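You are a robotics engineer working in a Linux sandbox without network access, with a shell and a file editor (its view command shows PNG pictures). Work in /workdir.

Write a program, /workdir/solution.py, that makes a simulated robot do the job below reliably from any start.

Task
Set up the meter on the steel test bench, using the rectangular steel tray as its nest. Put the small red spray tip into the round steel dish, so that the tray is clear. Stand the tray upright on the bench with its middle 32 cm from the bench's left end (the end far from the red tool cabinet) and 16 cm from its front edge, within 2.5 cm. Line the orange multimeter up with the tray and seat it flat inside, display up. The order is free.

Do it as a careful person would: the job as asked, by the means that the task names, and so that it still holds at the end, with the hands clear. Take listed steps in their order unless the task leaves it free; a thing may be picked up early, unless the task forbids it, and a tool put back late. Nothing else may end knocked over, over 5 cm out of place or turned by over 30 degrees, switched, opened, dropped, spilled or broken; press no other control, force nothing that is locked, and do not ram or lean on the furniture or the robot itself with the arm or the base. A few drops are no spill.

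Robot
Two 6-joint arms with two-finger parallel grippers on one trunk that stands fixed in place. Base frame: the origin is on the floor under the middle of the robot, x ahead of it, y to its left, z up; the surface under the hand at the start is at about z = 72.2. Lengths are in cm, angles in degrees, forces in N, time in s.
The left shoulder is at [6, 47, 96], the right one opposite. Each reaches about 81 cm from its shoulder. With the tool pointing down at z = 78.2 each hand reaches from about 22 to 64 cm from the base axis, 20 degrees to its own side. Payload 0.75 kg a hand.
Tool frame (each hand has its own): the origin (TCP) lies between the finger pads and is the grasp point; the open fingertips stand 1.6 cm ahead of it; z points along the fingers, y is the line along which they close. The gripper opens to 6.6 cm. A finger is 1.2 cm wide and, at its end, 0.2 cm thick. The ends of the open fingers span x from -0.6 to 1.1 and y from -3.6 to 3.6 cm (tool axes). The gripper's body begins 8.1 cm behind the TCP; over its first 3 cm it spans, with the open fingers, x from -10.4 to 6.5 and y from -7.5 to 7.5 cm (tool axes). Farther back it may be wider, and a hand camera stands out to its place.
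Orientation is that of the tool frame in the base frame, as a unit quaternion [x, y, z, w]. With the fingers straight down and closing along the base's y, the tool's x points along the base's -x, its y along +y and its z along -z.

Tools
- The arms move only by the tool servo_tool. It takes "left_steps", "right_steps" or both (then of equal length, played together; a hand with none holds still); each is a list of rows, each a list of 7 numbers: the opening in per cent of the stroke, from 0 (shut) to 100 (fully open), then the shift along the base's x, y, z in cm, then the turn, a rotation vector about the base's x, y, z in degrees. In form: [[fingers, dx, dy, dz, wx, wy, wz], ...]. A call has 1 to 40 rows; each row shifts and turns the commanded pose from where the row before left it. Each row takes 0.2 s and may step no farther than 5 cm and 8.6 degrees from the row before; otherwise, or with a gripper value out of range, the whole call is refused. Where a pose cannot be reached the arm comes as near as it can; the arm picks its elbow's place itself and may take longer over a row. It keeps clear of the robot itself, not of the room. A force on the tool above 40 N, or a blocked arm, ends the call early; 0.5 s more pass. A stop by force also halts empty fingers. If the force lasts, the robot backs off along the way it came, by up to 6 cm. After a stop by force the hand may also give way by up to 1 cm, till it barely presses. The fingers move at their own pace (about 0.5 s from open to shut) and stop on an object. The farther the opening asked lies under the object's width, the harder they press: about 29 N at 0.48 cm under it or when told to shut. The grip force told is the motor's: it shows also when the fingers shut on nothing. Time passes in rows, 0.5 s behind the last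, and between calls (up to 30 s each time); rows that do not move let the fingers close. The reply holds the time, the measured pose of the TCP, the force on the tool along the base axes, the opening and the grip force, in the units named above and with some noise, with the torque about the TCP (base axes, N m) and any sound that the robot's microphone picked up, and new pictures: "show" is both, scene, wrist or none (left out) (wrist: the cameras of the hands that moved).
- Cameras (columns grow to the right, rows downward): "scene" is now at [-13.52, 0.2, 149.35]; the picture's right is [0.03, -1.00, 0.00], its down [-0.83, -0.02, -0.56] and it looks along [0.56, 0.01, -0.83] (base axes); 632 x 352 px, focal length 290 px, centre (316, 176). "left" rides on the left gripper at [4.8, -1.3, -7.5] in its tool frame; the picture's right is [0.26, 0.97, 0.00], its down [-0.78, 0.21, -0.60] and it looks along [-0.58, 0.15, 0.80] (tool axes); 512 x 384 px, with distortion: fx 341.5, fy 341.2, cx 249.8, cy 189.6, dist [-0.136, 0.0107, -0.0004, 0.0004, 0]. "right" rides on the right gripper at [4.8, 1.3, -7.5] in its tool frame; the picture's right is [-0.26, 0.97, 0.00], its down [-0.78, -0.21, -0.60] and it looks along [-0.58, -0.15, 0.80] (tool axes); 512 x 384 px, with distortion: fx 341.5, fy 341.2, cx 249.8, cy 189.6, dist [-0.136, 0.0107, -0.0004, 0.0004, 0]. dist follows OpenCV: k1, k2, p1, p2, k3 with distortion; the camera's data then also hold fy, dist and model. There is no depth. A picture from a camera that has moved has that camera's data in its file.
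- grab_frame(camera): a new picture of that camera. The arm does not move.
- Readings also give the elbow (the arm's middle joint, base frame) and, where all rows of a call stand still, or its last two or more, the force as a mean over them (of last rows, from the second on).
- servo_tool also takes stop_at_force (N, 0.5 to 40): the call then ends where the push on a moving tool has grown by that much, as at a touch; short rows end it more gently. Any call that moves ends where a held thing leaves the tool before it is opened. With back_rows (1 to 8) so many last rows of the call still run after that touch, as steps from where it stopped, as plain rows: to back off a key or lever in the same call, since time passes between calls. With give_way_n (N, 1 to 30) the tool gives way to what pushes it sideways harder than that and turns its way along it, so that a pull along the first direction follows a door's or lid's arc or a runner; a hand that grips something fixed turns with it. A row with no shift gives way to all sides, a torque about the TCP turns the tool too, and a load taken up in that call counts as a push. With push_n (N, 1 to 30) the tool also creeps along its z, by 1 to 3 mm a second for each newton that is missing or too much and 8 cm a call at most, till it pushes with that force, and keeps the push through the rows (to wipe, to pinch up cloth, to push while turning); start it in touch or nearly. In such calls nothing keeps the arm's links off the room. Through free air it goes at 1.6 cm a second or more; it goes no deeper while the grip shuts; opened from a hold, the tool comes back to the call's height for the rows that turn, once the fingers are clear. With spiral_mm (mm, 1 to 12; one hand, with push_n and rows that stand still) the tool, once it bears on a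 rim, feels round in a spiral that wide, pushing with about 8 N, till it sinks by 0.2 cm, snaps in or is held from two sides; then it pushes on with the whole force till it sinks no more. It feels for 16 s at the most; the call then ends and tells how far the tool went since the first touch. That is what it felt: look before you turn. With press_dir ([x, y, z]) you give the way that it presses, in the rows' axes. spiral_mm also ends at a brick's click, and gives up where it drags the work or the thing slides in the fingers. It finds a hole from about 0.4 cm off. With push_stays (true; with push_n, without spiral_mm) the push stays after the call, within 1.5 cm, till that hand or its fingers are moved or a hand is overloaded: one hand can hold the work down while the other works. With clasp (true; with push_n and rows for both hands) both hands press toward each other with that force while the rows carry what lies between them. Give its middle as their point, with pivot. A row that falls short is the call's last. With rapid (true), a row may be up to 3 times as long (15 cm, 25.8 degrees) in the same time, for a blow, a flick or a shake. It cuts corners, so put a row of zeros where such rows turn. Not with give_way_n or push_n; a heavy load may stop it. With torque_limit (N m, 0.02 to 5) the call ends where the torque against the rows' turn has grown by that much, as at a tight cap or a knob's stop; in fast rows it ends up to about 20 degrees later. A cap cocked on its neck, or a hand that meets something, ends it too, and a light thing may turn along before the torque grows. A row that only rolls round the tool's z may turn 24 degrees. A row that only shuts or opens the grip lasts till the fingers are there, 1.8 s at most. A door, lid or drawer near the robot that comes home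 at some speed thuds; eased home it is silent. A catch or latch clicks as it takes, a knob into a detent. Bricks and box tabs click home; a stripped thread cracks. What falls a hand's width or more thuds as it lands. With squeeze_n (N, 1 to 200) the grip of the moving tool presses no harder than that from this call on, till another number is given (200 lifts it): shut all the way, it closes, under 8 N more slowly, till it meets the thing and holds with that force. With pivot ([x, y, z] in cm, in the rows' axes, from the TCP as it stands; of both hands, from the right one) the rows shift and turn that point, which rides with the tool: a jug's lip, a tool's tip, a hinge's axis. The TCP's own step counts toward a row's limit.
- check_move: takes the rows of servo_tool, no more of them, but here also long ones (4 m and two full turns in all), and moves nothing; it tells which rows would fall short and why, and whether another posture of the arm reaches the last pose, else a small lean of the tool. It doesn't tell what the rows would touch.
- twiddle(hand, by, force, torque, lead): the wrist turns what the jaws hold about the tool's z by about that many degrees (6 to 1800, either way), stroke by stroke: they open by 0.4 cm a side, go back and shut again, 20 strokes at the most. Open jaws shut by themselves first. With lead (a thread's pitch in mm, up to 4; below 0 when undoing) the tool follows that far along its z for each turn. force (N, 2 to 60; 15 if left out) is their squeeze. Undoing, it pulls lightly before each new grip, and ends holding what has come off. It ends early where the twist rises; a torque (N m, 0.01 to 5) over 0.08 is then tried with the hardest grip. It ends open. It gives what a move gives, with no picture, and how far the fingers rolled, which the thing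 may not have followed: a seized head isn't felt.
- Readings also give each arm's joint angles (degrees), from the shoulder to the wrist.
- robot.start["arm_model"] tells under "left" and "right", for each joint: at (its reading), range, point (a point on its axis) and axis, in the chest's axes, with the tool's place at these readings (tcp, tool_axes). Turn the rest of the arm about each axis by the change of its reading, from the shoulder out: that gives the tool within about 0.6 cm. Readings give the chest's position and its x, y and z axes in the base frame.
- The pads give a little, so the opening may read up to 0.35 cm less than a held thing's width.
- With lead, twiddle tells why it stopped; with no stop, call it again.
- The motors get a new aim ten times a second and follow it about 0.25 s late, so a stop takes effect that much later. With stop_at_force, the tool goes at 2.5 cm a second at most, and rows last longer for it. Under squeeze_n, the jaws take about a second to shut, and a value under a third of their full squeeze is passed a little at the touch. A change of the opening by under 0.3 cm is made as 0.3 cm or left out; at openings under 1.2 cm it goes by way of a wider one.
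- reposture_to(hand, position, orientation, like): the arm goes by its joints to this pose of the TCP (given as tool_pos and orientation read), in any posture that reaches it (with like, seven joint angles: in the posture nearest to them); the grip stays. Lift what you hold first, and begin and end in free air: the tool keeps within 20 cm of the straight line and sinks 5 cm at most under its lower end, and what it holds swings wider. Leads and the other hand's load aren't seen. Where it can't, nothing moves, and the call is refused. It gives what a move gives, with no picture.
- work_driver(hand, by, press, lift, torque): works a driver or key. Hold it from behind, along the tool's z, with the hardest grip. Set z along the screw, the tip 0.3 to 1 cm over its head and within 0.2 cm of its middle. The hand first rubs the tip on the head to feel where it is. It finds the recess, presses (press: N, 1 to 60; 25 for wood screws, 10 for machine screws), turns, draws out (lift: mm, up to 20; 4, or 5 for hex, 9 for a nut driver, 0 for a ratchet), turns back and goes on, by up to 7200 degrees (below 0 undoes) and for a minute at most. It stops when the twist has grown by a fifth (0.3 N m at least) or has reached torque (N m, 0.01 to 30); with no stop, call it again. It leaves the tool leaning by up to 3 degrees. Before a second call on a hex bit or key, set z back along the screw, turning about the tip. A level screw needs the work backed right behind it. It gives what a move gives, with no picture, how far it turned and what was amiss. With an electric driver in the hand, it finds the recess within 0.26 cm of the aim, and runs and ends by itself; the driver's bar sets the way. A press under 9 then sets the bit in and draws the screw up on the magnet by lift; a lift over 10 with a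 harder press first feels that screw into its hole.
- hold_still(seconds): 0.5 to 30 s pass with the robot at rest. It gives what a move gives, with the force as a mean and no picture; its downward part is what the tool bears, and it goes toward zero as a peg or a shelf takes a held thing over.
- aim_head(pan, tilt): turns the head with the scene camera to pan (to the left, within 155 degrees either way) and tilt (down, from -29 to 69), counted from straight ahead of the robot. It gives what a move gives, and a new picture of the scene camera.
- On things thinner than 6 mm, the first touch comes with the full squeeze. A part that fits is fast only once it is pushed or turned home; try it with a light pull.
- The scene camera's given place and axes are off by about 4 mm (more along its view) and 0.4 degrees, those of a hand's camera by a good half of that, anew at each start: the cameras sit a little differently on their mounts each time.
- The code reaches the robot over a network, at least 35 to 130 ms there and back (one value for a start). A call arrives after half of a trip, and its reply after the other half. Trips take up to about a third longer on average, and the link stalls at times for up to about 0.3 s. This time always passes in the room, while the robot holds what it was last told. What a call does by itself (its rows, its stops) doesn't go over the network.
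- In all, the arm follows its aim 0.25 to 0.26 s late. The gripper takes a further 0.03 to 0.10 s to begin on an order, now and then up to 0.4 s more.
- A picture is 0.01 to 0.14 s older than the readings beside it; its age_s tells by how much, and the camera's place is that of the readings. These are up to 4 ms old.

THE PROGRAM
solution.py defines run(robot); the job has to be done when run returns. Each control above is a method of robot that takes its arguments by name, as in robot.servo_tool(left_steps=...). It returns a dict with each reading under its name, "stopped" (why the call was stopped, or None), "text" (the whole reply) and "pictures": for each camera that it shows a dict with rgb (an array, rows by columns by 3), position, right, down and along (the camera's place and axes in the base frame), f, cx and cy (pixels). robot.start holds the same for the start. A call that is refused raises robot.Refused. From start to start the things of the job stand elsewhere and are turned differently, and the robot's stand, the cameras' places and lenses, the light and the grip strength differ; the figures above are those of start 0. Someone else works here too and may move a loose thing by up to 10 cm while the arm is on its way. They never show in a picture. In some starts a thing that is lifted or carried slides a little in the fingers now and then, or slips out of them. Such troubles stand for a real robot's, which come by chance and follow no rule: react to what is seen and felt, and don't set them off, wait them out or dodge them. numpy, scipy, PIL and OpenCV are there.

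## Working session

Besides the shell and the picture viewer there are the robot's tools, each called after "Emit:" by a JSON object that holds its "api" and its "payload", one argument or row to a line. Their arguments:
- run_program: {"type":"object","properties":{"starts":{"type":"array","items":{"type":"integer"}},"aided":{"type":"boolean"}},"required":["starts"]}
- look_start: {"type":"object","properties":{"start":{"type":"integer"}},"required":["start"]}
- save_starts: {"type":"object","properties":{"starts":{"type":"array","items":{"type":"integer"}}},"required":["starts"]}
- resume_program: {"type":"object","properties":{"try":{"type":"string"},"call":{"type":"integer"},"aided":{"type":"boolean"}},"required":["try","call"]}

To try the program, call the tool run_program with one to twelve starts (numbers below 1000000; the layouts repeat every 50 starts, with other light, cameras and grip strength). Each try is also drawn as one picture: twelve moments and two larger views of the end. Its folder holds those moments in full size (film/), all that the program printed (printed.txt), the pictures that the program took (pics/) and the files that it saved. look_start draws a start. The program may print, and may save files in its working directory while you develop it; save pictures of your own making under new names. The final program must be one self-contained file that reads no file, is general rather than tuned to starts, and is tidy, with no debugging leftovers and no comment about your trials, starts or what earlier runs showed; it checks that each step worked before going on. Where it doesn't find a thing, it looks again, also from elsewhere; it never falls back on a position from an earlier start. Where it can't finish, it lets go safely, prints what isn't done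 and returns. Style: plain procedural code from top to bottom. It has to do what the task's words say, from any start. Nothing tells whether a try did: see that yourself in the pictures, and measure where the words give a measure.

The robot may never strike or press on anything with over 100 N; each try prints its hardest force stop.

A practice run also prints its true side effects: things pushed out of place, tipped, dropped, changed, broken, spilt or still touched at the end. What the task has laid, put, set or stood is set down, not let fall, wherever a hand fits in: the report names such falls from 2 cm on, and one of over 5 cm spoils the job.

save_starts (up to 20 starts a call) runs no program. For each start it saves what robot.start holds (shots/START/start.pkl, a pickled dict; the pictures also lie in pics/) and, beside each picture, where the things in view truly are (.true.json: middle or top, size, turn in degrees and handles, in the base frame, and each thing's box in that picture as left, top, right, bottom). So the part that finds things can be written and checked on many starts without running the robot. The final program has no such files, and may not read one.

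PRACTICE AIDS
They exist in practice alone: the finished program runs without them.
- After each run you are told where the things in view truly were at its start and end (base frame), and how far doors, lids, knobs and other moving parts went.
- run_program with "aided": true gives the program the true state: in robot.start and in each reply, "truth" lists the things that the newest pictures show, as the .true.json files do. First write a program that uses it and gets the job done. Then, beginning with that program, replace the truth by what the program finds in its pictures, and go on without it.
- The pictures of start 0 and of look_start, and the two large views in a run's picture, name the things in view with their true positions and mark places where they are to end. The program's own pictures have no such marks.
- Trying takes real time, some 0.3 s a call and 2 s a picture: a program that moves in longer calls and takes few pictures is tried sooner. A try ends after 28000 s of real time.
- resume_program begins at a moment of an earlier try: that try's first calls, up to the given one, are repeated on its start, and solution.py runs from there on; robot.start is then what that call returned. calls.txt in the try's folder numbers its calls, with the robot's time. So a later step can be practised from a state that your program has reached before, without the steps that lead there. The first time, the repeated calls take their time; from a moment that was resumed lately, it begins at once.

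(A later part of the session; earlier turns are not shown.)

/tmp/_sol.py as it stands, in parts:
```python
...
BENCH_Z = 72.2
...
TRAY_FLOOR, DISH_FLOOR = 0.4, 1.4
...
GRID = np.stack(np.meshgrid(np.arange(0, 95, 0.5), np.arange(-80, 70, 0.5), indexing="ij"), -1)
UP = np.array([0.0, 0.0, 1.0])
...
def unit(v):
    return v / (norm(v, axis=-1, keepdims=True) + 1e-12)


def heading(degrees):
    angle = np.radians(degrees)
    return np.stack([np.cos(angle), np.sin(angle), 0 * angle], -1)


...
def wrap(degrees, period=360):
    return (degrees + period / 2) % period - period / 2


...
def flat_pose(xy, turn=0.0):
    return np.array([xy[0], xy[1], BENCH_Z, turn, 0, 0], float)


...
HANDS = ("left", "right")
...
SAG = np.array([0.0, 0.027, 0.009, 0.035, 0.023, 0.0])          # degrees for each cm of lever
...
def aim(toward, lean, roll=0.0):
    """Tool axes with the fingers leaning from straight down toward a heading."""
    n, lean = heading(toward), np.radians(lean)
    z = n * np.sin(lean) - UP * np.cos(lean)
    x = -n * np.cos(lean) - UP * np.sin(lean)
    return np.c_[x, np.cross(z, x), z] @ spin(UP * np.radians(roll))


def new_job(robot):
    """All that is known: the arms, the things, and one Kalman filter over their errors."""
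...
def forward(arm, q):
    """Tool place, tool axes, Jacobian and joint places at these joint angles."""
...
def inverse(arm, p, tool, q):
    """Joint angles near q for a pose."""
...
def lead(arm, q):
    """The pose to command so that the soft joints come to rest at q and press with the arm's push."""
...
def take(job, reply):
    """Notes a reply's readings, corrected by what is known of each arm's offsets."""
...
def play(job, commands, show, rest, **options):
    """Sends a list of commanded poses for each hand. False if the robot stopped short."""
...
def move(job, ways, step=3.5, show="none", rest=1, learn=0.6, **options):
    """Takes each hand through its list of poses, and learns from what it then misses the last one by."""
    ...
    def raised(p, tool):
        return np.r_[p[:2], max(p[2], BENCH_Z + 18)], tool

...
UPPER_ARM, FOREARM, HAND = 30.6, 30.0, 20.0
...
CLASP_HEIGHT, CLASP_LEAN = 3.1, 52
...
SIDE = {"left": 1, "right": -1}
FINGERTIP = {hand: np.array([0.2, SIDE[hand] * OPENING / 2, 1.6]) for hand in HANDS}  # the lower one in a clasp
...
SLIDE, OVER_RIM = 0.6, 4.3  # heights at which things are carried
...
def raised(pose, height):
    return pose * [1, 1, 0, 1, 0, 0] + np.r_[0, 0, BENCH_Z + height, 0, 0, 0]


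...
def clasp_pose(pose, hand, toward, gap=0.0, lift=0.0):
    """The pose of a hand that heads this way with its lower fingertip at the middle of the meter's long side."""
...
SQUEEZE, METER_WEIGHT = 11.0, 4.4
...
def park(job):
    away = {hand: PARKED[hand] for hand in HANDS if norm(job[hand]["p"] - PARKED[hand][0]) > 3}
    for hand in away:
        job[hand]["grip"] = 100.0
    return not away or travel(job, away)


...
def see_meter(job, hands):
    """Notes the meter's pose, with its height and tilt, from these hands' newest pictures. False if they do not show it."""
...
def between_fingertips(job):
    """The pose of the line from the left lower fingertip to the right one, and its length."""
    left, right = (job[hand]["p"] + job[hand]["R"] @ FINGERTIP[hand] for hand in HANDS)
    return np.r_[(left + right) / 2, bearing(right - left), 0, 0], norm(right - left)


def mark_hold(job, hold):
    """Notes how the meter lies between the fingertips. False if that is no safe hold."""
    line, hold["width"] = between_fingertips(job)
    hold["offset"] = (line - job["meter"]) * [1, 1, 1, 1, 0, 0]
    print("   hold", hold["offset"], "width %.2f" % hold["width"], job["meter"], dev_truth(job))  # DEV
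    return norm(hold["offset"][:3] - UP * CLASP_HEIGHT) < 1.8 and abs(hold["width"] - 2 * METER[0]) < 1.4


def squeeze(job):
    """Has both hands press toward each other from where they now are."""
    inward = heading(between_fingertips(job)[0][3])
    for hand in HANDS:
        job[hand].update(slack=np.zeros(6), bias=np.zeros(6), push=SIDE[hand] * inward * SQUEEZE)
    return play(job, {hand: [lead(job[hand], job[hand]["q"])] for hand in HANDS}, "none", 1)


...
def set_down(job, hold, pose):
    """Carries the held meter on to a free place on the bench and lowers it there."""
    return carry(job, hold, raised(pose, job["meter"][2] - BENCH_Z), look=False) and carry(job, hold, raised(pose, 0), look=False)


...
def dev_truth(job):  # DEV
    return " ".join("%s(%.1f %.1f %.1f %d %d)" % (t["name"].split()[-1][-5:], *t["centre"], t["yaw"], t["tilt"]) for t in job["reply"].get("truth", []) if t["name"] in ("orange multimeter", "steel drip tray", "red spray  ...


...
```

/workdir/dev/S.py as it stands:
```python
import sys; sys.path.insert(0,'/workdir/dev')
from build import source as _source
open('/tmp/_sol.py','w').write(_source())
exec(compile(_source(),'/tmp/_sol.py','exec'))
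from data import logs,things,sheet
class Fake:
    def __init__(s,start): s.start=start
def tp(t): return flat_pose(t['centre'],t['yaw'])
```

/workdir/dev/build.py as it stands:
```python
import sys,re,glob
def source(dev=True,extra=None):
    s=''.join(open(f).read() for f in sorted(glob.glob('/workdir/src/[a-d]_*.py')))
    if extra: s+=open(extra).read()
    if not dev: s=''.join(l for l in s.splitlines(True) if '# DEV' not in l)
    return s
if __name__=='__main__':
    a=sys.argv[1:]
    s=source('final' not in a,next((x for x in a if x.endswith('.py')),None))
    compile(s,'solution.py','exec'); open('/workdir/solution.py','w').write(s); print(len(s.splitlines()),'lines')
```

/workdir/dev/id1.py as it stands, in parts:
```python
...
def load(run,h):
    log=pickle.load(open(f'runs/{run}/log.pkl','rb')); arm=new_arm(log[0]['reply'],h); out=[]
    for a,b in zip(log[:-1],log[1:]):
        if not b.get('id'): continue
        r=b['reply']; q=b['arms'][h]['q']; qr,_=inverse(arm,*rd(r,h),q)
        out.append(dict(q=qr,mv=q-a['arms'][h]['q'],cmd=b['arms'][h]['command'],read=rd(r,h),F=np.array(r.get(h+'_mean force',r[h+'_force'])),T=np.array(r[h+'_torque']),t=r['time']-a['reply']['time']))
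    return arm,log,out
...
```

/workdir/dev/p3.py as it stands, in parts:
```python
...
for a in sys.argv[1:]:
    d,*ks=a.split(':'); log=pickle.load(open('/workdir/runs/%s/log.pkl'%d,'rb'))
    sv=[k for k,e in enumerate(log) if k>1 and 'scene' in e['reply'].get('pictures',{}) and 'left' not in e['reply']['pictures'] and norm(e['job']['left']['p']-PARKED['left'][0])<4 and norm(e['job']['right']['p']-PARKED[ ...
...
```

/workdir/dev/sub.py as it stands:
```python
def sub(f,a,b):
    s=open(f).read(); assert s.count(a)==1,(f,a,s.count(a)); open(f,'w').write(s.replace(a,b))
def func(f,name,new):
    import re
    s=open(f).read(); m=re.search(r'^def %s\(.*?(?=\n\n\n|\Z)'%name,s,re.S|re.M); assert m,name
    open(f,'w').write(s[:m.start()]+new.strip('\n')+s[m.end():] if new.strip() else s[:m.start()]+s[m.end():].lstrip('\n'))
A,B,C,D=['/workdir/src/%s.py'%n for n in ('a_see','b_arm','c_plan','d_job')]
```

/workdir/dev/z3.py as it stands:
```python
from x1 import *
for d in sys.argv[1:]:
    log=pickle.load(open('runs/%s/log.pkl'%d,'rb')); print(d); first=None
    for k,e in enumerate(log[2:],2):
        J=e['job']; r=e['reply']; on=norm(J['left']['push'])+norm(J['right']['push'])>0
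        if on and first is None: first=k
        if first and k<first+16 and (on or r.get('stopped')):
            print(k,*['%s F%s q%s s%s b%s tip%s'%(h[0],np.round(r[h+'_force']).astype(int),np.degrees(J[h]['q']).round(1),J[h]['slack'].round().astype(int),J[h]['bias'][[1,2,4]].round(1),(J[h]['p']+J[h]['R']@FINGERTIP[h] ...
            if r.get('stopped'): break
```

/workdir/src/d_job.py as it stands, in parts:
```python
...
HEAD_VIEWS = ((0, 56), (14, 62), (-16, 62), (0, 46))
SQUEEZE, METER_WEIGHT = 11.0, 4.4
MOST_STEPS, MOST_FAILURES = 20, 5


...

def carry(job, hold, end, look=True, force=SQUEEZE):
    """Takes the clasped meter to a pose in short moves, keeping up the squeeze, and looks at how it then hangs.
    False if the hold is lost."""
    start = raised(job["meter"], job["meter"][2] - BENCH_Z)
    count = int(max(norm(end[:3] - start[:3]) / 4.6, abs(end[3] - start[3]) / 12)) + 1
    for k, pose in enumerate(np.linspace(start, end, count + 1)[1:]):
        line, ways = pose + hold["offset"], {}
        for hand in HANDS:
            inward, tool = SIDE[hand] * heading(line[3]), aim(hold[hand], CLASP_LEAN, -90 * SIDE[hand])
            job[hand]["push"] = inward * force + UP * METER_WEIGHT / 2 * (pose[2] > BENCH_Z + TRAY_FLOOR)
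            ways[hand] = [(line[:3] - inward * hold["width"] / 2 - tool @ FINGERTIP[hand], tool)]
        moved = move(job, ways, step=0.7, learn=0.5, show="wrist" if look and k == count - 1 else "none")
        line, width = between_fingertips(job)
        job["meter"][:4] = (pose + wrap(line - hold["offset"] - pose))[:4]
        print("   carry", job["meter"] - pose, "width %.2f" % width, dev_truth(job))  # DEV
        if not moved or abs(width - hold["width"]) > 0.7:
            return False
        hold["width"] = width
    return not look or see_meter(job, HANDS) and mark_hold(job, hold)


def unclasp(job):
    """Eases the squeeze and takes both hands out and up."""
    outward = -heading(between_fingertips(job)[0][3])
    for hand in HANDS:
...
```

```bash
cd /workdir; python3 dev/z3.py 026_start26 026_start18 026_start28| cut -c1-240 | head -30; sed -n 55,62p runs/026_start26/calls.txt | cut -c1-900; python3 - <<'EOF'
import pickle,sys
log=pickle.load(open('/workdir/runs/026_start26/log.pkl','rb'))
for k in (58,59): print(log[k]['reply']['text'])
EOF
```

```text
026_start26
57 l F[ 1 13 -2] q[ 57.   47.5  86.2  94.2  25.4 -24.5] s[0 0 0 0 0 0] b[0. 0. 0.] tip[31.3 -7.9 75.4] [ -3 -17   1] 
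58 l F[-1 13 -2] q[ 57.   47.5  86.2  94.1  25.4 -24.4] s[0 0 0 0 0 0] b[0. 0. 0.] tip[31.3 -7.9 75.4] [ -4 -18   1] 
59 l F[-4  4  1] q[58.6 47.3 82.8 80.6 25.6 -8.3] s[ 1 -1 -1 -1  1  1] b[0. 0. 0.] tip[30.2 -9.  76.4] [ 0 -1  1] stopped in row 8 (left hand): the arm was blocked (hand on something outside); the commanded pose is now the measured one
026_start18
49 l F[-4 26  2] q[ 51.9  41.8  98.4 115.2  23.5 -39.6] s[0 0 0 0 0 0] b[0. 0. 0.] tip[35.8 -2.1 76. ] [ -3 -19   1] 
50 l F[-5 23  2] q[ 51.9  41.8  98.4 115.2  23.5 -39.9] s[0 0 0 0 0 0] b[0. 0. 0.] tip[35.9 -2.1 76. ] [ -2 -18  -1] 
51 l F[  0  17 -10] q[ 52.4  38.2  95.   97.9  21.6 -21.5] s[ 1 -1 -1 -1 -1  1] b[0. 0. 0.] tip[36.2 -3.4 80. ] [ 13  -7 -12] 
52 l F[ 10   0 -13] q[ 47.2  36.   99.3  97.7  25.7 -25. ] s[-1 -1  1 -1  1 -1] b[-0.   0.1  0. ] tip[38.2  0.4 80. ] [-10 -26   5] 
53 l F[ 11   2 -13] q[ 41.5  34.2 102.7  95.8  29.7 -28. ] s[-1 -1  1 -1  1 -1] b[-0.1  0.1 -0.2] tip[40.3  4.4 80. ] [-11 -26   5] 
54 l F[ 13   2 -14] q[ 35.2  33.5 104.8  93.4  33.9 -30.4] s[-1 -1  1 -1  1 -1] b[-0.1  0.2 -0.3] tip[42.6  8.5 79.8] [-12 -28   5] 
55 l F[ 11   6 -12] q[ 29.1  32.8 105.7  89.6  37.5 -31.2] s[-1 -1  1 -1  1 -1] b[-0.2  0.2 -0.5] tip[44.8 12.3 80.1] [-16 -29   4] 
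56 l F[-12  22   7] q[ 30.5  33.  104.4  89.1  36.8 -29.5] s[ 1  1 -1 -1 -1  1] b[-0.1  0.2 -0.5] tip[44.7 11.3 80.3] [ 16   2 -15] 
57 l F[-11  21   6] q[ 30.7  36.6 103.6  92.8  36.7 -33.2] s[ 0  1 -1  1 -1 -1] b[-0.1  0.4 -0.4] tip[44.7 11.1 77.9] [  0 -13   4] 
58 l F[ 10   5 -14] q[ 30.3  33.6 104.7  88.6  37.2 -28.8] s[-1 -1  1 -1  1  1] b[-0.   0.6 -0.3] tip[44.3 11.7 79.5] [  0 -16 -10] 
59 l F[ 13   5 -11] q[ 29.4  32.9 105.1  89.3  37.6 -29.8] s[-1 -1  1  1  1 -1] b[-0.2  0.5 -0.4] tip[44.8 12.1 80.1] [-13 -27   4] 
60 l F[-8 20  6] q[ 29.8  36.  104.5  93.2  36.9 -34.2] s[ 0  1 -1  1 -1 -1] b[-0.1  0.4 -0.5] tip[44.9 11.9 78. ] [-14 -25   6] 
61 l F[-12  14  12] q[ 29.8  38.7 104.3  95.9  37.4 -37.6] s[-1  1 -1  1  1 -1] b[ 0.   0.4 -0.2] tip[44.6 11.8 76.1] [-15 -24  12] 
026_start28
65 l F[-1 17  1] q[ 54.9  46.5  88.6  92.8  26.  -23.6] s[0 0 0 0 0 0] b[0. 0. 0.] tip[33.3 -6.4 75.3] [ -5 -16   3] 
66 l F[-1 17  0] q[ 54.9  46.5  88.5  92.8  25.9 -23.7] s[0 0 0 0 0 0] b[0. 0. 0.] tip[33.4 -6.4 75.3] [ -6 -19   5] 
67 l F[ 1 15 -8] q[ 54.8  42.4  85.5  80.9  27.  -10.2] s[ 0 -1 -1 -1  1  1] b[0. 0. 0.] tip[34.1 -7.7 80.2] [ 10  -7 -17] 
68 l F[ 10  -1 -14] q[ 50.6  40.7  90.7  83.9  29.6 -16.4] s[-1 -1  1  1  1 -1] b[ 0.2  0.2 -0.1] tip[35.7 -4.1 79.3] [-10 -22   4] 
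69 l F[ 12  -1 -13] q[ 46.3  38.2  95.   85.2  32.7 -21.2] s[-1 -1  1  1  1 -1] b[ 0.   0.2 -0.1] tip[37.3 -0.8 79.8] [-10 -24   4] 
70 l F[ 13   0 -14] q[ 42.   36.7  98.6  85.   35.2 -24.8] s[-1 -1  1  1  1 -1] b[ 0.   0.3 -0.3] tip[38.8  2.7 79.5] [-10 -26   4] 
71 l F[ 11   1 -13] q[ 37.1  35.1 102.1  84.2  38.6 -29. ] s[-1 -1  1 -1  1 -1] b[-0.1  0.5 -0.2] tip[40.   6.3 79.4] [-12 -24   5] 
72 l F[ 14   2 -13] q[ 32.1  34.5 103.7  82.4  41.9 -31.3] s[-1 -1  1 -1  1 -1] b[-0.1  0.3 -0.2] tip[41.6  9.6 79.4] [-11 -27   4] 
73 l F[-9 19  5] q[ 31.6  37.2 103.3  85.4  41.3 -35.3] s[-1  1 -1  1 -1 -1] b[-0.1  0.3 -0.3] tip[42.1  9.9 77.5] [-10 -24   6] 
74 l F[-12  21  13] q[ 31.8  39.8 103.   87.5  41.6 -38. ] s[ 1  1 -1  1  1 -1] b[-0.   0.4 -0.1] tip[41.7  9.7 75.7] [-12 -19  13] 
55 154.1 s servo_tool
56 155.3 s servo_tool
57 156.3 s servo_tool
58 157.3 s servo_tool
59 160.0 s servo_tool
60 161.4 s servo_tool
61 162.7 s servo_tool
62 164.3 s servo_tool
time: 157.3
left_tool_pos: [32.16, -9.07, 79.09]
left_orientation: [-0.013, 0.895, -0.446, -0.002]
left_force: [-1.0, 12.9, -1.8]
left_torque: [0.75, -0.1, 0.13]
left_gripper_width: 6.6
left_grasp_force: 0.5
left_joint angles: [57.0, 47.5, 0.0, 86.3, 94.4, 25.5, -24.8]
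left_elbow: [20.2, 25.12, 111.9]
right_tool_pos: [32.13, -17.58, 79.13]
right_orientation: [0.016, 0.893, 0.45, 0.0]
right_force: [-4.5, -18.4, 1.3]
right_torque: [-0.24, 0.1, 0.17]
right_gripper_width: 6.6
right_grasp_force: 0.2
right_joint angles: [27.3, 28.6, 0.0, 132.9, 103.9, 46.8, -66.6]
right_elbow: [23.4, -37.99, 119.5]
left joints allow a turn about the tool's z of: [150.0, -200.0]
right joints allow a turn about the tool's z of: [240.0, -110.0]
chest position: [-0.0, 0.01, 96.0]
chest axes: [[1.0, 0.0, 0.0], [0.0, 1.0, 0.0], [0.0, 0.0, 1.0]]
head pan, tilt: [0.1, 55.9]
time: 160.0
left_tool_pos: [31.05, -10.27, 80.01]
left_orientation: [-0.016, 0.904, -0.427, -0.022]
left_force: [-4.3, 3.6, 0.8]
left_torque: [0.12, -0.3, 0.22]
left_gripper_width: 6.6
left_grasp_force: 0.2
left_joint angles: [58.6, 47.3, 0.0, 82.8, 80.7, 25.6, -8.4]
left_elbow: [19.59, 24.8, 112.0]
right_tool_pos: [32.34, -18.0, 84.05]
right_orientation: [0.006, 0.888, 0.459, -0.003]
right_force: [0.0, -1.4, 0.8]
right_torque: [0.05, 0.04, 0.12]
right_gripper_width: 6.6
right_grasp_force: 0.1
right_joint angles: [25.7, 19.4, 0.0, 133.5, 94.0, 47.5, -55.4]
right_elbow: [20.0, -40.2, 122.31]
left joints allow a turn about the tool's z of: [160.0, -180.0]
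right joints allow a turn about the tool's z of: [230.0, -120.0]
chest position: [-0.0, 0.01, 96.0]
chest axes: [[1.0, 0.0, 0.0], [0.0, 1.0, 0.0], [0.0, 0.0, 1.0]]
head pan, tilt: [0.1, 55.9]
stops so far: 1
stopped in row 8 (left hand): the arm was blocked (hand on something outside); the commanded pose is now the measured one
```

```bash
cd /workdir; cat > dev/ex12.py <<'EOF'
def work(robot):
    job = new_job(robot); park(job); arm = job["left"]
    m = flat_pose([31, -15], 90); m[2] += 14
    move(job, {"left": [clasp_pose(m, "left", -90)]}); q0 = arm["q"].copy(); print(np.degrees(q0))
    e1 = np.radians([0, 1, 0, 0, 0, 0]); arm["slack"] *= 0; arm["bias"] *= 0
    def cmd(seq, rest=1):
        play(job, {"left": [lead(arm, base + a * e1) for a in seq]}, "none", rest)
        return np.degrees(arm["q"] - base)[1], np.round(job["reply"]["left_force"]).astype(int)
    for name in ("ramp", "step", "dither", "wait", "fromup"):
        for A in (1.0, 1.5, 2.0, 2.5, 3.0, 4.0):
            base = q0
            if name == "fromup": cmd([5]); cmd([2, -1]); 
            else: cmd([-5]); cmd([-2, 1])
            base = q0 + e1 * np.degrees(arm["q"] - q0)[1]
            if name == "wait": cmd([0], 30)
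            seq = np.linspace(0, -A, 8) if name in ("ramp", "wait", "fromup") else [-A] if name == "step" else [2.5, -A]
            print(name, A, "%.2f %s" % cmd(seq))
    print("end")
EOF
python3 dev/build.py dev/ex12.py
```

```text
1387 lines
```

Emit:
{"api": "run_program", "payload": {
  "starts": [26],
  "aided": true
}}

```text
start 26: the program ran to its end; ended at 175 s after 98 calls; force stops 0; side effects: none; picture: runs/027_start26/film.png
truly, at the start (base frame, cm): red spray tip middle [37.0, 13.3, 74.0], turned -90.0 degrees; parts dish top [57.0, -8.5, 73.6], turned -156.0 degrees; steel drip tray middle [37.0, 13.3, 73.9], turned -90.0 degrees; the steel test bench top [42.0, 10.0, 72.2], turned -90.0 degrees; orange multimeter middle [33.2, -18.1, 75.0], turned 3.0 degrees; drip tray top [37.0, 13.3, 72.6], turned -90.0 degrees; steel parts dish middle [57.0, -8.5, 74.3], turned -156.0 degrees; brass hose nipple middle [27.0, -41.2, 73.9], turned -50.0 degrees; black spray gun middle [50.3, -32.4, 73.8], turned -80.0 degrees
truly, at the end (base frame, cm): red spray tip middle [37.0, 13.3, 74.0], turned -90.0 degrees; steel drip tray middle [37.0, 13.3, 73.9], turned -90.0 degrees; the steel test bench top [42.0, 10.0, 72.2], turned -90.0 degrees; orange multimeter middle [33.2, -18.1, 75.0], turned 3.0 degrees; drip tray top [37.0, 13.3, 72.6], turned -90.0 degrees; brass hose nipple middle [27.0, -41.2, 73.9], turned -50.0 degrees; steel parts dish middle [57.0, -8.5, 74.3], turned -156.0 degrees; motor shaft middle [32.8, -64.4, 83.5], turned to 0.0 degrees (shut 0.0, open 360.0); brass hose union middle [41.0, -48.1, 73.7], turned -110.0 degrees; black spray gun middle [50.3, -32.4, 73.8], turned -80.0 degrees;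 black filter housing middle [67.0, -27.1, 76.6], turned -90.0 degrees
truly, parts that move: motor shaft turns from 0 (shut) to 360 (open) degrees: 0 at the start, 0 to 0 on the way, 0 at the end
 end
```

```bash
cd /workdir; cat runs/027_start26/dev.txt
```

```text
   #1 l [0.03 0.1  0.05] [-0. 88.  8.] F13 r [ 0.13 -0.17 -0.05] [ 0. 92. 18.] F13
   #2 l [-0.05  0.07  0.07] [55. 30. 18.] F19
[58.98 34.39 79.81 55.38 30.03 18.35]
ramp 1.0 -0.02 [ 3 -7 -5]
ramp 1.5 -0.20 [  6 -11  -6]
ramp 2.0 -0.87 [ 13 -18  -4]
ramp 2.5 -1.03 [ 6 -8 -6]
ramp 3.0 -1.85 [  9 -13  -6]
ramp 4.0 -2.70 [  6 -12  -6]
step 1.0 0.05 [ 3 -6 -7]
step 1.5 0.05 [ 4 -7 -6]
step 2.0 -0.68 [ 4 -6 -6]
step 2.5 -0.87 [  7 -12  -6]
step 3.0 -1.71 [  8 -12  -6]
step 4.0 -2.66 [ 3 -6 -6]
dither 1.0 0.51 [ 11 -15  -5]
dither 1.5 -0.59 [ 11 -18  -4]
dither 2.0 -0.83 [ 3 -8 -8]
dither 2.5 -0.73 [-1  1 -8]
dither 3.0 -1.67 [  7 -10  -6]
dither 4.0 -2.59 [ 5 -6 -7]
wait 1.0 -0.07 [ 4 -5 -6]
wait 1.5 -0.31 [ 3 -6 -8]
wait 2.0 -0.73 [ 6 -7 -6]
wait 2.5 -1.26 [ 2 -4 -9]
wait 3.0 -1.99 [ 11 -15  -4]
wait 4.0 -2.90 [  8 -12  -6]
fromup 1.0 -0.08 [-1  1 -7]
fromup 1.5 -0.42 [ 6 -9 -7]
fromup 2.0 -0.86 [ 6 -8 -7]
fromup 2.5 -1.55 [  9 -13  -5]
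fromup 3.0 -1.94 [  9 -13  -5]
fromup 4.0 -2.95 [  8 -12  -6]
end
```

```bash
cd /workdir; cat > dev/ex13.py <<'EOF'
def restored(robot, run, k):
    job = copy.deepcopy(pickle.load(open("/workdir/runs/%s/log.pkl" % run, "rb"))[k]["job"])
    job["robot"] = robot; job["clutter"] = np.zeros(GRID.shape[:2], np.float32)
    take(job, robot.start)
    return job
def report(job):
    r = job["reply"]
    print(*["%s F%s q%s lead%s tip%s" % (h[0], np.round(r[h + "_force"]).astype(int), np.degrees(job[h]["q"]).round(1), (np.degrees(inverse(job[h], *job[h]["command"], job[h]["q"]) - job[h]["q"]) - SAG * forward(job[h], job[h]["q"])[2][2]).round(1), (job[h]["p"] + job[h]["R"] @ FINGERTIP[h]).round(1)) for h in HANDS[:1]], np.round(r["right_force"]).astype(int), (job["right"]["p"] + job["right"]["R"] @ FINGERTIP["right"]).round(1), "w %.2f" % between_fingertips(job)[1], dev_truth(job)[-32:])
def work(robot):
    job = restored(robot, "026_start26", 58)
    report(job)
    hold = {"left": -89.2, "right": 90.8}; mark_hold(job, hold)
    lifted = raised(job["meter"], OVER_RIM); lifted[:2] += 1.2 * unit(lifted[:2] - job["left"]["points"][1, :2])
    start = raised(job["meter"], 0)
    for t in np.linspace(0, 1, 8)[1:]:
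        line, ways = start + t * (lifted - start) + hold["offset"], {}
        for hand in HANDS:
            inward, tool = SIDE[hand] * heading(line[3]), aim(hold[hand], CLASP_LEAN, -90 * SIDE[hand])
            job[hand]["push"] = inward * SQUEEZE + UP * METER_WEIGHT / 2
            ways[hand] = [(line[:3] - inward * hold["width"] / 2 - tool @ FINGERTIP[hand], tool)]
        move(job, ways, step=0.7, learn=0, rest=0, show="both")
        report(job)
        if job["reply"]["stopped"]: break
    print("end")
EOF
python3 dev/build.py dev/ex13.py
```

```text
1393 lines
```

Emit:
{"api": "resume_program", "payload": {
  "try": "026_start26",
  "call": 58,
  "aided": true
}}

```text
start 26: the program ran to its end; ended at 167 s after 7 calls; force stops 1, the hardest at 40 N; side effects: none; picture: runs/028_start26/film.png
truly, at the start (base frame, cm): red spray tip middle [37.0, 13.3, 74.0], turned -90.0 degrees; parts dish top [57.0, -8.5, 73.6], turned -156.0 degrees; steel drip tray middle [37.0, 13.3, 73.9], turned -90.0 degrees; the steel test bench top [42.0, 10.0, 72.2], turned -90.0 degrees; orange multimeter middle [33.2, -18.1, 75.0], turned 3.0 degrees; drip tray top [37.0, 13.3, 72.6], turned -90.0 degrees; steel parts dish middle [57.0, -8.5, 74.3], turned -156.0 degrees; brass hose nipple middle [27.0, -41.2, 73.9], turned -50.0 degrees; black spray gun middle [50.3, -32.4, 73.8], turned -80.0 degrees
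truly, at the end (base frame, cm): red spray tip middle [55.5, -9.6, 75.0], turned -127.0 degrees; parts dish top [57.0, -8.5, 73.6], turned -156.0 degrees; steel drip tray middle [36.6, 5.0, 73.9], turned -90.0 degrees; the steel test bench top [42.0, 10.0, 72.2], turned -90.0 degrees; orange multimeter middle [31.1, -15.7, 75.0], turned 94.0 degrees; drip tray top [36.6, 5.0, 72.6], turned -90.0 degrees; brass hose nipple middle [27.0, -41.2, 73.9], turned -50.0 degrees; steel parts dish middle [57.0, -8.5, 74.3], turned -156.0 degrees; black spray gun middle [50.3, -32.4, 73.8], turned -80.0 degrees; brass hose union middle [41.0, -48.1, 73.7], turned -110.0 degrees; black filter housing middle [67.0, -27.1, 76.6], turned -90.0 degrees
truly, parts that move: motor shaft turns from 0 (shut) to 360 (open) degrees: 0 at the start, 0 to 0 on the way, 0 at the end
S end
```

```bash
cd /workdir; cat runs/028*/dev.txt | grep -v "#"; ls runs/028*/pics | tail -30
```

```text
l F[ 0 12 -2] q[ 57.1  47.5  86.3  94.4  25.3 -24.7] lead[ 1.3 -0.7 -0.8  0.5  0.5  0.3] tip[31.3 -7.9 75.4] [ -4 -17   2] [ 31.1 -17.9  75.3] w 10.01 0 0) meter(31.1 -13.4 75.0 89 0)
   hold [   0.12    0.18    3.15 -179.62   -0.     -0.  ] width 10.01 [ 31.07 -13.11  72.2   88.3    0.     0.  ] tip(55.5 -9.6 75.0 -127 0) tray(36.6 5.0 73.9 -90 0) meter(31.1 -13.4 75.0 89 0)
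l F[  1  14 -14] q[ 57.3  47.4  85.9  92.6  25.3 -22.4] lead[ 1.3 -3.2 -1.3  0.7 -0.   0.2] tip[31.1 -8.1 75.6] [  0 -12 -13] [ 31.  -18.   75.9] w 9.99 0 0) meter(31.0 -13.5 75.4 90 2)
l F[  1  10 -18] q[ 57.2  47.3  85.3  90.3  25.4 -19.8] lead[ 1.1 -3.7 -1.1  1.1 -0.1 -0.1] tip[31.3 -8.1 75.8] [ 10  -6 -15] [ 31.3 -18.1  76.6] w 10.02 0 0) meter(31.2 -13.5 75.8 91 5)
l F[  5   5 -21] q[ 57.2  47.2  84.9  88.5  25.4 -17.5] lead[ 1.3 -4.2 -1.   0.8 -0.2 -0.2] tip[31.3 -8.2 75.9] [  9  -2 -13] [ 31.5 -18.1  77.3] w 10.04  0) meter(31.3 -13.6 76.2 91 10)
l F[  7   4 -24] q[ 57.5  47.2  84.4  86.3  25.3 -15.1] lead[ 1.3 -4.6 -1.   1.  -0.  -0.3] tip[31.1 -8.3 76. ] [ 10  -2 -12] [ 31.4 -18.1  78. ] w 10.02  0) meter(31.1 -13.7 76.6 92 13)
l F[  5  -1 -26] q[ 57.4  47.1  84.   84.8  25.4 -13.3] lead[ 0.8 -5.  -0.9  0.5 -0.1  0.2] tip[31.2 -8.4 76.2] [  8   0 -12] [ 31.4 -18.   78.8] w 10.00  0) meter(31.2 -13.7 77.1 91 17)
l F[  8  -8 -28] q[57.5 47.  82.8 81.2 25.6 -9.3] lead[ 0.7 -5.4 -0.2  2.  -0.2 -1.5] tip[31.3 -8.7 76.7] [ 10   1 -12] [ 31.5 -18.2  79.5] w 9.97  0) meter(31.3 -13.9 77.6 91 18)
Stopped: stopped in row 5 (left hand): the force on the tool passed its limit at 40 N (the readings are from after the stop); the commanded pose is now the measured one
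l F[ 3 -4 -1] q[57.6 46.9 82.8 81.1 25.6 -9.2] lead[ 0. -0.  0.  0. -0. -0.] tip[31.1 -8.7 76.8] [ 0 -2  3] [ 31.4 -18.1  80. ] w 9.96 0 0) meter(31.1 -15.6 75.1 94 1)
end
084_left.json
084_left.png
084_right.json
084_right.png
084_scene.json
084_scene.png
085_left.json
085_left.png
085_right.json
085_right.png
085_scene.json
085_scene.png
086_left.json
086_left.png
086_right.json
086_right.png
086_scene.json
086_scene.png
087_left.json
087_left.png
087_right.json
087_right.png
087_scene.json
087_scene.png
088_left.json
088_left.png
088_right.json
088_right.png
088_scene.json
088_scene.png
```

```bash
cd /workdir; cat > dev/z15.py <<'EOF'
from x1 import *
for d in sys.argv[1:]:
    log=pickle.load(open('runs/%s/log.pkl'%d,'rb')); print(d)
    for k,e in enumerate(log[2:],2):
        J=e['job']; r=e['reply']; on=norm(J['left']['push'])+norm(J['right']['push'])>0
        if on:
            J['reply']=r
            print(k,*['%s F%s q%s ld%s %s'%(h[0],np.round(r[h+'_force']).astype(int),np.degrees(J[h]['q'][:3]).round(),(np.degrees(inverse(J[h],*J[h]['command'],J[h]['q'])-J[h]['q'])-SAG*forward(J[h],J[h]['q'])[2][2]).round(1)[:3],(J[h]['p']+J[h]['R']@FINGERTIP[h]).round(1)) for h in HANDS],'w%.2f'%between_fingertips(J)[1],dev_truth(J).split('meter')[-1],(r.get('stopped') or '')[8:30])
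EOF
python3 dev/z15.py 026_start7 026_start1 026_start3 | tr -s ' ' | cut -c1-230
```

```text
026_start7
57 l F[-6 18 0] q[44. 44. 93.] ld[ 1.8 -0.6 -0.5] [39.5 1.1 75.5] r F[ -4 -13 -2] q[ 34. 38. 108.] ld[ 1.3 -0.5 -0.6] [38.4 -8.7 75.4] w9.92 (38.7 -4.3 75.0 86 0) 
58 l F[-2 17 0] q[44. 44. 93.] ld[ 1.8 -0.6 -0.5] [39.4 1.1 75.5] r F[ -3 -15 -2] q[ 34. 38. 108.] ld[ 1.5 -0.6 -0.5] [38.5 -8.8 75.4] w9.93 (38.7 -4.3 75.0 86 0) 
59 l F[ -1 18 -11] q[45. 40. 90.] ld[ 2.1 -2.6 -0.9] [39.8 -0.1 79.7] r F[ 13 -5 -12] q[ 32. 31. 109.] ld[ 1.5 -2.2 -0.1] [ 39.5 -10. 79.8] w9.85 (39.4 -5.5 79.3 90 1) 
60 l F[ 12 0 -12] q[ 41. 36. 100.] ld[ 1.5 -2.1 0. ] [39.6 4.1 80.1] r F[-10 -24 3] q[ 37. 34. 102.] ld[ 1.9 0.3 -0.8] [39.3 -5.7 79.8] w9.85 (39.2 -1.3 79.5 90 2) 
61 l F[ 13 4 -12] q[ 37. 33. 107.] ld[ 1.4 -2.6 0.4] [39.3 8.3 79.6] r F[-11 -27 4] q[41. 37. 96.] ld[ 2. 0.4 -1. ] [38.9 -1.6 79.8] w9.87 (38.9 2.8 79.2 89 1) 
62 l F[ 10 4 -13] q[ 33. 29. 114.] ld[ 1.3 -2.1 0.3] [38.9 12.5 79.9] r F[-11 -28 4] q[45. 41. 88.] ld[ 1.9 0.4 -0.9] [38.5 2.7 79.9] w9.85 (38.5 7.1 79.4 89 0) 
63 l F[ 11 4 -14] q[ 27. 27. 120.] ld[ 1.2 -2.4 0.3] [38.4 16.7 79.5] r F[-12 -30 4] q[49. 45. 80.] ld[ 1.9 0.6 -1.2] [38. 6.9 79.9] w9.86 (37.9 11.3 79.2 90 3) 
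64 l F[ 12 7 -14] q[ 21. 24. 125.] ld[ 1.3 -1.9 -0.1] [38. 21. 79.6] r F[-13 -32 5] q[52. 51. 68.] ld[ 1.8 0.4 -0.6] [37.7 11.1 79.9] w9.88 (37.6 15.5 79.3 91 1) 
65 l F[-10 20 7] q[ 22. 28. 124.] ld[ 1.9 0. -0.3] [38.3 20.5 77.6] r F[ 3 -10 3] q[52. 54. 68.] ld[ 1.3 -0.3 0.6] [37.9 10.6 77. ] w9.84 (37.8 15.1 76.8 90 5) 
66 l F[-2 1 6] q[ 23. 25. 123.] ld[ 1.3 -3.1 0.7] [38. 19.8 79.3] r F[4 3 0] q[52. 54. 69.] ld[ 1.1 -6.3 1.3] [37.3 10.4 76.5] w9.82 (37.4 15.2 75.4 89 0) in row 5 (right hand):
67 l F[-10 5 7] q[ 24. 28. 123.] ld[ 0.1 -0.1 -0.1] [37.4 19. 77.9] r F[14 16 -8] q[53. 50. 72.] ld[ 0.1 -1.2 -0.1] [36.4 11.4 79.9] w7.87 (37.3 15.4 75.4 88 0) 
026_start1
41 l F[-11 24 1] q[49. 46. 90.] ld[ 1.4 -0.8 -0.5] [38.5 -2.5 75.6] r F[ -1 -15 -3] q[ 32. 35. 116.] ld[ 1.6 -0.4 -0.4] [ 39.5 -12.8 75.3] w10.37 (38.5 -8.3 75.0 96 0) 
42 l F[-10 23 2] q[49. 46. 90.] ld[ 1.4 -0.8 -0.6] [38.5 -2.5 75.6] r F[ 0 -17 -2] q[ 32. 35. 116.] ld[ 1.7 -0.4 -0.3] [ 39.5 -12.8 75.3] w10.35 (38.4 -8.3 75.1 96 1) 
43 l F[ -1 16 -13] q[50. 43. 86.] ld[ 1.8 -2.9 -1. ] [39.1 -3.7 79.7] r F[ 15 -4 -14] q[ 29. 28. 116.] ld[ 1.6 -2. 0.2] [ 40.3 -14. 79.8] w10.35 (39.2 -9.5 79.3 97 2) 
44 l F[ 13 -1 -15] q[44. 41. 90.] ld[ 1.4 -2.7 0.1] [41.7 0.3 79.8] r F[-12 -24 4] q[ 33. 32. 107.] ld[ 2.1 0.5 -1.1] [ 42. -10.1 79.8] w10.34 (41.3 -5.6 79.4 92 1) 
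45 l F[ 10 2 -14] q[39. 40. 93.] ld[ 1.6 -3. 0.4] [43.8 4.4 79.4] r F[-13 -25 5] q[36. 37. 97.] ld[ 2.1 0.6 -0.8] [44. -5.9 80. ] w10.31 (43.4 -1.5 79.3 91 5) 
46 l F[ 10 6 -12] q[33. 38. 94.] ld[ 1.8 -2.5 0.5] [46.1 8.3 79.9] r F[-15 -28 4] q[39. 42. 86.] ld[ 2. 0.5 -0.9] [45.6 -2.1 79.7] w10.32 (45.4 2.3 79.2 86 3) 
47 l F[10 7 -5] q[28. 38. 95.] ld[ 1.6 -0.8 0.3] [48.2 12.1 79.7] r F[-18 -30 4] q[41. 49. 73.] ld[ 2.1 0.7 -0.9] [47.4 1.8 79.9] w10.36 (47.4 6.1 79.2 85 5) 
48 l F[ 12 4 -14] q[27. 38. 95.] ld[ 1.6 -2.5 0.4] [48. 12.2 79.7] r F[-19 -26 4] q[41. 49. 71.] ld[ 1.2 0.5 -0.2] [48. 2. 80.2] w10.26 (47.6 6.3 79.3 90 7) 
49 l F[-12 21 6] q[28. 41. 94.] ld[ 2.1 0.6 -0.5] [48.4 11.9 78.3] r F[ 1 -10 4] q[40. 52. 72.] ld[1.5 0.4 0.1] [47.9 1.6 77.4] w10.33 (47.7 6.0 77.2 87 5) 
50 l F[ 3 -1 2] q[29. 38. 94.] ld[ 1.6 -1.8 -0.1] [47.7 10.5 80.8] r F[-5 -5 0] q[40. 52. 72.] ld[ 1.3 -5.5 0.7] [47.3 0.9 76.7] w10.42 (47.0 5.8 75.4 87 0) in row 5 (right hand):
51 l F[-14 10 11] q[32. 39. 94.] ld[ 0.2 1.1 -0.3] [46.3 8.5 79.8] r F[ 25 19 -21] q[41. 50. 77.] ld[ 0.2 -3.9 0. ] [46. 1.4 77.7] w7.47 (47.0 5.8 75.4 87 0) 
026_start3
61 l F[-1 18 0] q[56. 43. 97.] ld[ 1.5 -0.7 -0.5] [29.9 -2.8 75.2] r F[-10 -18 3] q[ 41. 29. 132.] ld[ 0.8 -0.8 -0.6] [ 27.7 -13. 75.1] w10.38 (28.7 -7.9 75.0 -102 0) 
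62 l F[ 0 19 -1] q[56. 43. 97.] ld[ 1.5 -0.7 -0.6] [29.9 -2.9 75.2] r F[ -9 -18 3] q[ 41. 29. 132.] ld[ 0.9 -0.7 -0.7] [ 27.9 -13. 75.2] w10.35 (28.8 -7.9 75.0 -101 0) 
63 l F[ -1 20 -12] q[57. 39. 94.] ld[ 1.7 -3. -0.7] [30.1 -4.2 79.3] r F[ 8 -8 -15] q[ 38. 20. 133.] ld[ 0.9 -2. 0.1] [ 28.8 -14.3 79.5] w10.23 (29.3 -9.2 79.2 -97 2) 
64 l F[ 12 -3 -11] q[ 52. 36. 101.] ld[ 1.1 -2.3 0.5] [31.8 -0.4 79.8] r F[ -8 -24 3] q[ 40. 25. 125.] ld[ 1.7 0.2 -1.3] [ 30.7 -10.6 79.4] w10.26 (31.1 -5.5 79.4 -96 2) 
65 l F[ 9 2 -14] q[ 47. 34. 106.] ld[ 1.1 -2.4 0.2] [33.2 3.6 79.4] r F[ -9 -24 4] q[ 43. 29. 116.] ld[ 1.5 0.4 -1.2] [32.4 -6.6 79.6] w10.22 (32.6 -1.4 79.3 -95 2) 
66 l F[ 13 0 -12] q[ 41. 32. 109.] ld[ 1.3 -2.1 0.5] [34.9 7.5 79.6] r F[-10 -25 4] q[ 46. 34. 106.] ld[ 1.6 0.2 -1. ] [34.1 -2.7 79.4] w10.24 (34.3 2.4 79.3 -94 1) 
67 l F[ 12 2 -14] q[ 35. 31. 113.] ld[ 1.1 -2.2 0.2] [36.2 11.3 79.3] r F[-10 -27 4] q[48. 39. 95.] ld[ 1.7 0.3 -1.1] [35.9 1.1 79.6] w10.21 (35.8 6.2 79.2 -91 2) 
68 l F[ 12 4 -13] q[ 29. 30. 114.] ld[ 1.2 -2. 0.2] [37.8 15.3 79.3] r F[-12 -28 4] q[49. 45. 83.] ld[ 1.8 0.2 -0.7] [37.6 5.1 79.5] w10.21 (37.5 10.1 79.2 -91 1) 
69 l F[-10 22 6] q[ 29. 33. 113.] ld[ 1.9 0.1 -0.7] [38.1 15.1 77.3] r F[-11 -25 6] q[49. 47. 82.] ld[ 1.2 0.3 -0.9] [37.7 4.8 77.4] w10.21 (37.8 9.9 77.1 -91 1) 
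70 l F[-14 22 17] q[ 29. 36. 113.] ld[ 1.2 1. -0.4] [37.8 15. 75.7] r F[-13 -30 17] q[49. 49. 82.] ld[ 1.3 1.4 -0.6] [37.7 4.8 75.9] w10.23 (37.6 9.9 75.6 -90 1) 
```

```bash
cd /workdir; python3 - <<'EOF'
import sys; sys.path.insert(0,'dev')
from sub import *
func(D,'carry','''
def carry(job, hold, end, look=True, force=SQUEEZE):
    """Takes the clasped meter to a pose in short moves, keeping up the squeeze, and looks at how it then hangs.
    A stretched arm goes first and stays higher, so that the squeeze helps it to lift. False if the hold is lost."""
    start = raised(job["meter"], job["meter"][2] - BENCH_Z)
    count = int(max(norm(end[:3] - start[:3]) / 4.6, abs(end[3] - start[3]) / 12)) + 1
    for k, pose in enumerate(np.linspace(start, end, count + 1)[1:]):
        line, ways = pose + hold["offset"], {}
        for hand in HANDS:
            arm, inward, tool = job[hand], SIDE[hand] * heading(line[3]), aim(hold[hand], CLASP_LEAN, -90 * SIDE[hand])
            arm["push"] = inward * force + UP * METER_WEIGHT / 2 * (pose[2] > BENCH_Z + TRAY_FLOOR)
            p = line[:3] - inward * hold["width"] / 2 - tool @ FINGERTIP[hand]
            higher = UP * np.interp(norm(p - HAND * tool[:, 2] - arm["points"][1]), [42, 47], [0, LEAD]) * (pose[2] > BENCH_Z + 3)
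            ways[hand] = [(arm["p"] + higher, arm["R"])] * int(p[2] > arm["p"][2] + 1.5) + [(p + higher, tool)]
            line[2] += 0 * higher[2]
        moved = move(job, ways, step=0.7, learn=0.5, show="wrist" if look and k == count - 1 else "none")
        line, width = between_fingertips(job)
        job["meter"][:4] = (pose + wrap(line - hold["offset"] - pose))[:4]
        print("   carry", job["meter"] - pose, "width %.2f" % width, dev_truth(job))  # DEV
        if not moved or abs(width - hold["width"]) > 0.7:
            return False
        hold["width"] = width
    return not look or see_meter(job, HANDS) and mark_hold(job, hold)
''')
sub(D,'''            ways[hand] = [(arm["p"] + higher, arm["R"])] * int(p[2] > arm["p"][2] + 1.5) + [(p + higher, tool)]
            line[2] += 0 * higher[2]
''','''            ways[hand] = [(arm["p"] + higher, arm["R"])] * int(k == 0 and end[2] > start[2] + 1.5) + [(p + higher, tool)]
''')
sub(D,'SQUEEZE, METER_WEIGHT = 11.0, 4.4\n','SQUEEZE, METER_WEIGHT = 11.0, 4.4\nLEAD = 1.2\n')
EOF
cat > dev/ex14.py <<'EOF'
def restored(robot, run, k):
    job = copy.deepcopy(pickle.load(open("/workdir/runs/%s/log.pkl" % run, "rb"))[k]["job"])
    job["robot"] = robot; job["clutter"] = np.zeros(GRID.shape[:2], np.float32)
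    take(job, robot.start)
    return job
def report(job,tag):
    r = job["reply"]
    print("R",tag,*["%s F%s q%s lead%s tip%s" % (h[0], np.round(r[h + "_force"]).astype(int), np.degrees(job[h]["q"][:3]).round(1), (np.degrees(inverse(job[h], *job[h]["command"], job[h]["q"]) - job[h]["q"]) - SAG * forward(job[h], job[h]["q"])[2][2]).round(1)[:3], (job[h]["p"] + job[h]["R"] @ FINGERTIP[h]).round(1)) for h in HANDS], "w %.2f" % between_fingertips(job)[1], dev_truth(job)[-32:])
def work(robot):
    job = restored(robot, "026_start26", 58)
    hold = {"left": -89.2, "right": 90.8}; mark_hold(job, hold); report(job,"start")
    for k in range(6):
        home = raised(job["meter"], 0)
        ok = carry(job, hold, raised(home, OVER_RIM)); report(job,"lift")
        if not ok: break
        ok = carry(job, hold, raised(home + [0,4,0,0,0,0], OVER_RIM),look=False); report(job,"left")
        if not ok: break
        home[1] -= 1.5
        ok = set_down(job, hold, home) and squeeze(job) and squeeze(job); report(job,"down")
        if not ok: break
        job["meter"] = raised(job["meter"], 0); mark_hold(job, hold)
    print("end")
EOF
python3 dev/build.py dev/ex14.py
```

```text
1394 lines
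```

Emit:
{"api": "resume_program", "payload": {
  "try": "026_start26",
  "call": 58,
  "aided": true
}}

```text
start 26: the program ran to its end; ended at 170 s after 6 calls; force stops 1, the hardest at 40 N; side effects: multimeter is still touched; picture: runs/029_start26/film.png
truly, at the start (base frame, cm): red spray tip middle [37.0, 13.3, 74.0], turned -90.0 degrees; parts dish top [57.0, -8.5, 73.6], turned -156.0 degrees; steel drip tray middle [37.0, 13.3, 73.9], turned -90.0 degrees; the steel test bench top [42.0, 10.0, 72.2], turned -90.0 degrees; orange multimeter middle [33.2, -18.1, 75.0], turned 3.0 degrees; drip tray top [37.0, 13.3, 72.6], turned -90.0 degrees; steel parts dish middle [57.0, -8.5, 74.3], turned -156.0 degrees; brass hose nipple middle [27.0, -41.2, 73.9], turned -50.0 degrees; black spray gun middle [50.3, -32.4, 73.8], turned -80.0 degrees
truly, at the end (base frame, cm): red spray tip middle [55.5, -9.6, 75.0], turned -127.0 degrees; parts dish top [57.0, -8.5, 73.6], turned -156.0 degrees; steel drip tray middle [36.6, 5.0, 73.9], turned -90.0 degrees; orange multimeter middle [31.0, -15.8, 75.0], turned 89.0 degrees; drip tray top [36.6, 5.0, 72.6], turned -90.0 degrees; brass hose nipple middle [27.0, -41.2, 73.9], turned -50.0 degrees; steel parts dish middle [57.0, -8.5, 74.3], turned -156.0 degrees; black spray gun middle [50.3, -32.4, 73.8], turned -80.0 degrees; brass hose union middle [41.0, -48.1, 73.7], turned -110.0 degrees; black filter housing middle [67.0, -27.1, 76.6], turned -90.0 degrees; motor shaft middle [32.8, -64.4, 83.5], turned to 0.0 degrees (shut 0.0, open 360.0)
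truly, parts that move: motor shaft turns from 0 (shut) to 360 (open) degrees: 0 at the start, 0 to 0 on the way, 0 at the end
S end
```

```bash
cd /workdir; grep -E "^R|Stop" runs/029*/dev.txt | tr -s ' ' | cut -c1-250
```

```text
R start l F[ 0 12 -2] q[57.1 47.5 86.3] lead[ 1.3 -0.7 -0.8] tip[31.3 -7.9 75.4] r F[ -4 -17 2] q[ 27.3 28.7 132.9] lead[ 1.2 -0.5 -0.4] tip[ 31.1 -17.9 75.3] w 10.01 0 0) meter(31.1 -13.4 75.0 89 0)
R lift l F[ 7 -2 -8] q[57.2 39.6 86.8] lead[ 1.2 -1.6 0.1] tip[31.3 -8.3 82. ] r F[ 11 -5 -18] q[ 27.3 20.5 133.6] lead[ 0.7 -2.3 -0.1] tip[ 31.1 -18. 79.2] w 10.04 0) meter(31.1 -13.6 80.3 90 16)
R left l F[ 11 -1 -12] q[54.8 37.9 94.9] lead[ 1.1 -2.2 -0.3] tip[31.3 -4.7 79.9] r F[ -7 -24 4] q[ 32.6 21.4 130.6] lead[ 1.4 0.2 -1.1] tip[ 31.1 -14.8 79.6] w 10.07 0 0) meter(31.1 -10.2 79.4 89 2)
Stopped: stopped in row 6 (left hand): the force on the tool passed its limit at 40 N (the readings are from after the stop); the commanded pose is now the measured one
R down l F[ 1 -2 0] q[58.6 50.6 79.5] lead[ 0. -0. 0.] tip[ 31.3 -10.3 75.3] r F[ 6 -1 -13] q[ 22.9 27.9 135.3] lead[-0. -0. 0.] tip[ 30.9 -20.4 75.4] w 10.06 0 0) meter(31.0 -15.8 75.0 89 0)
```

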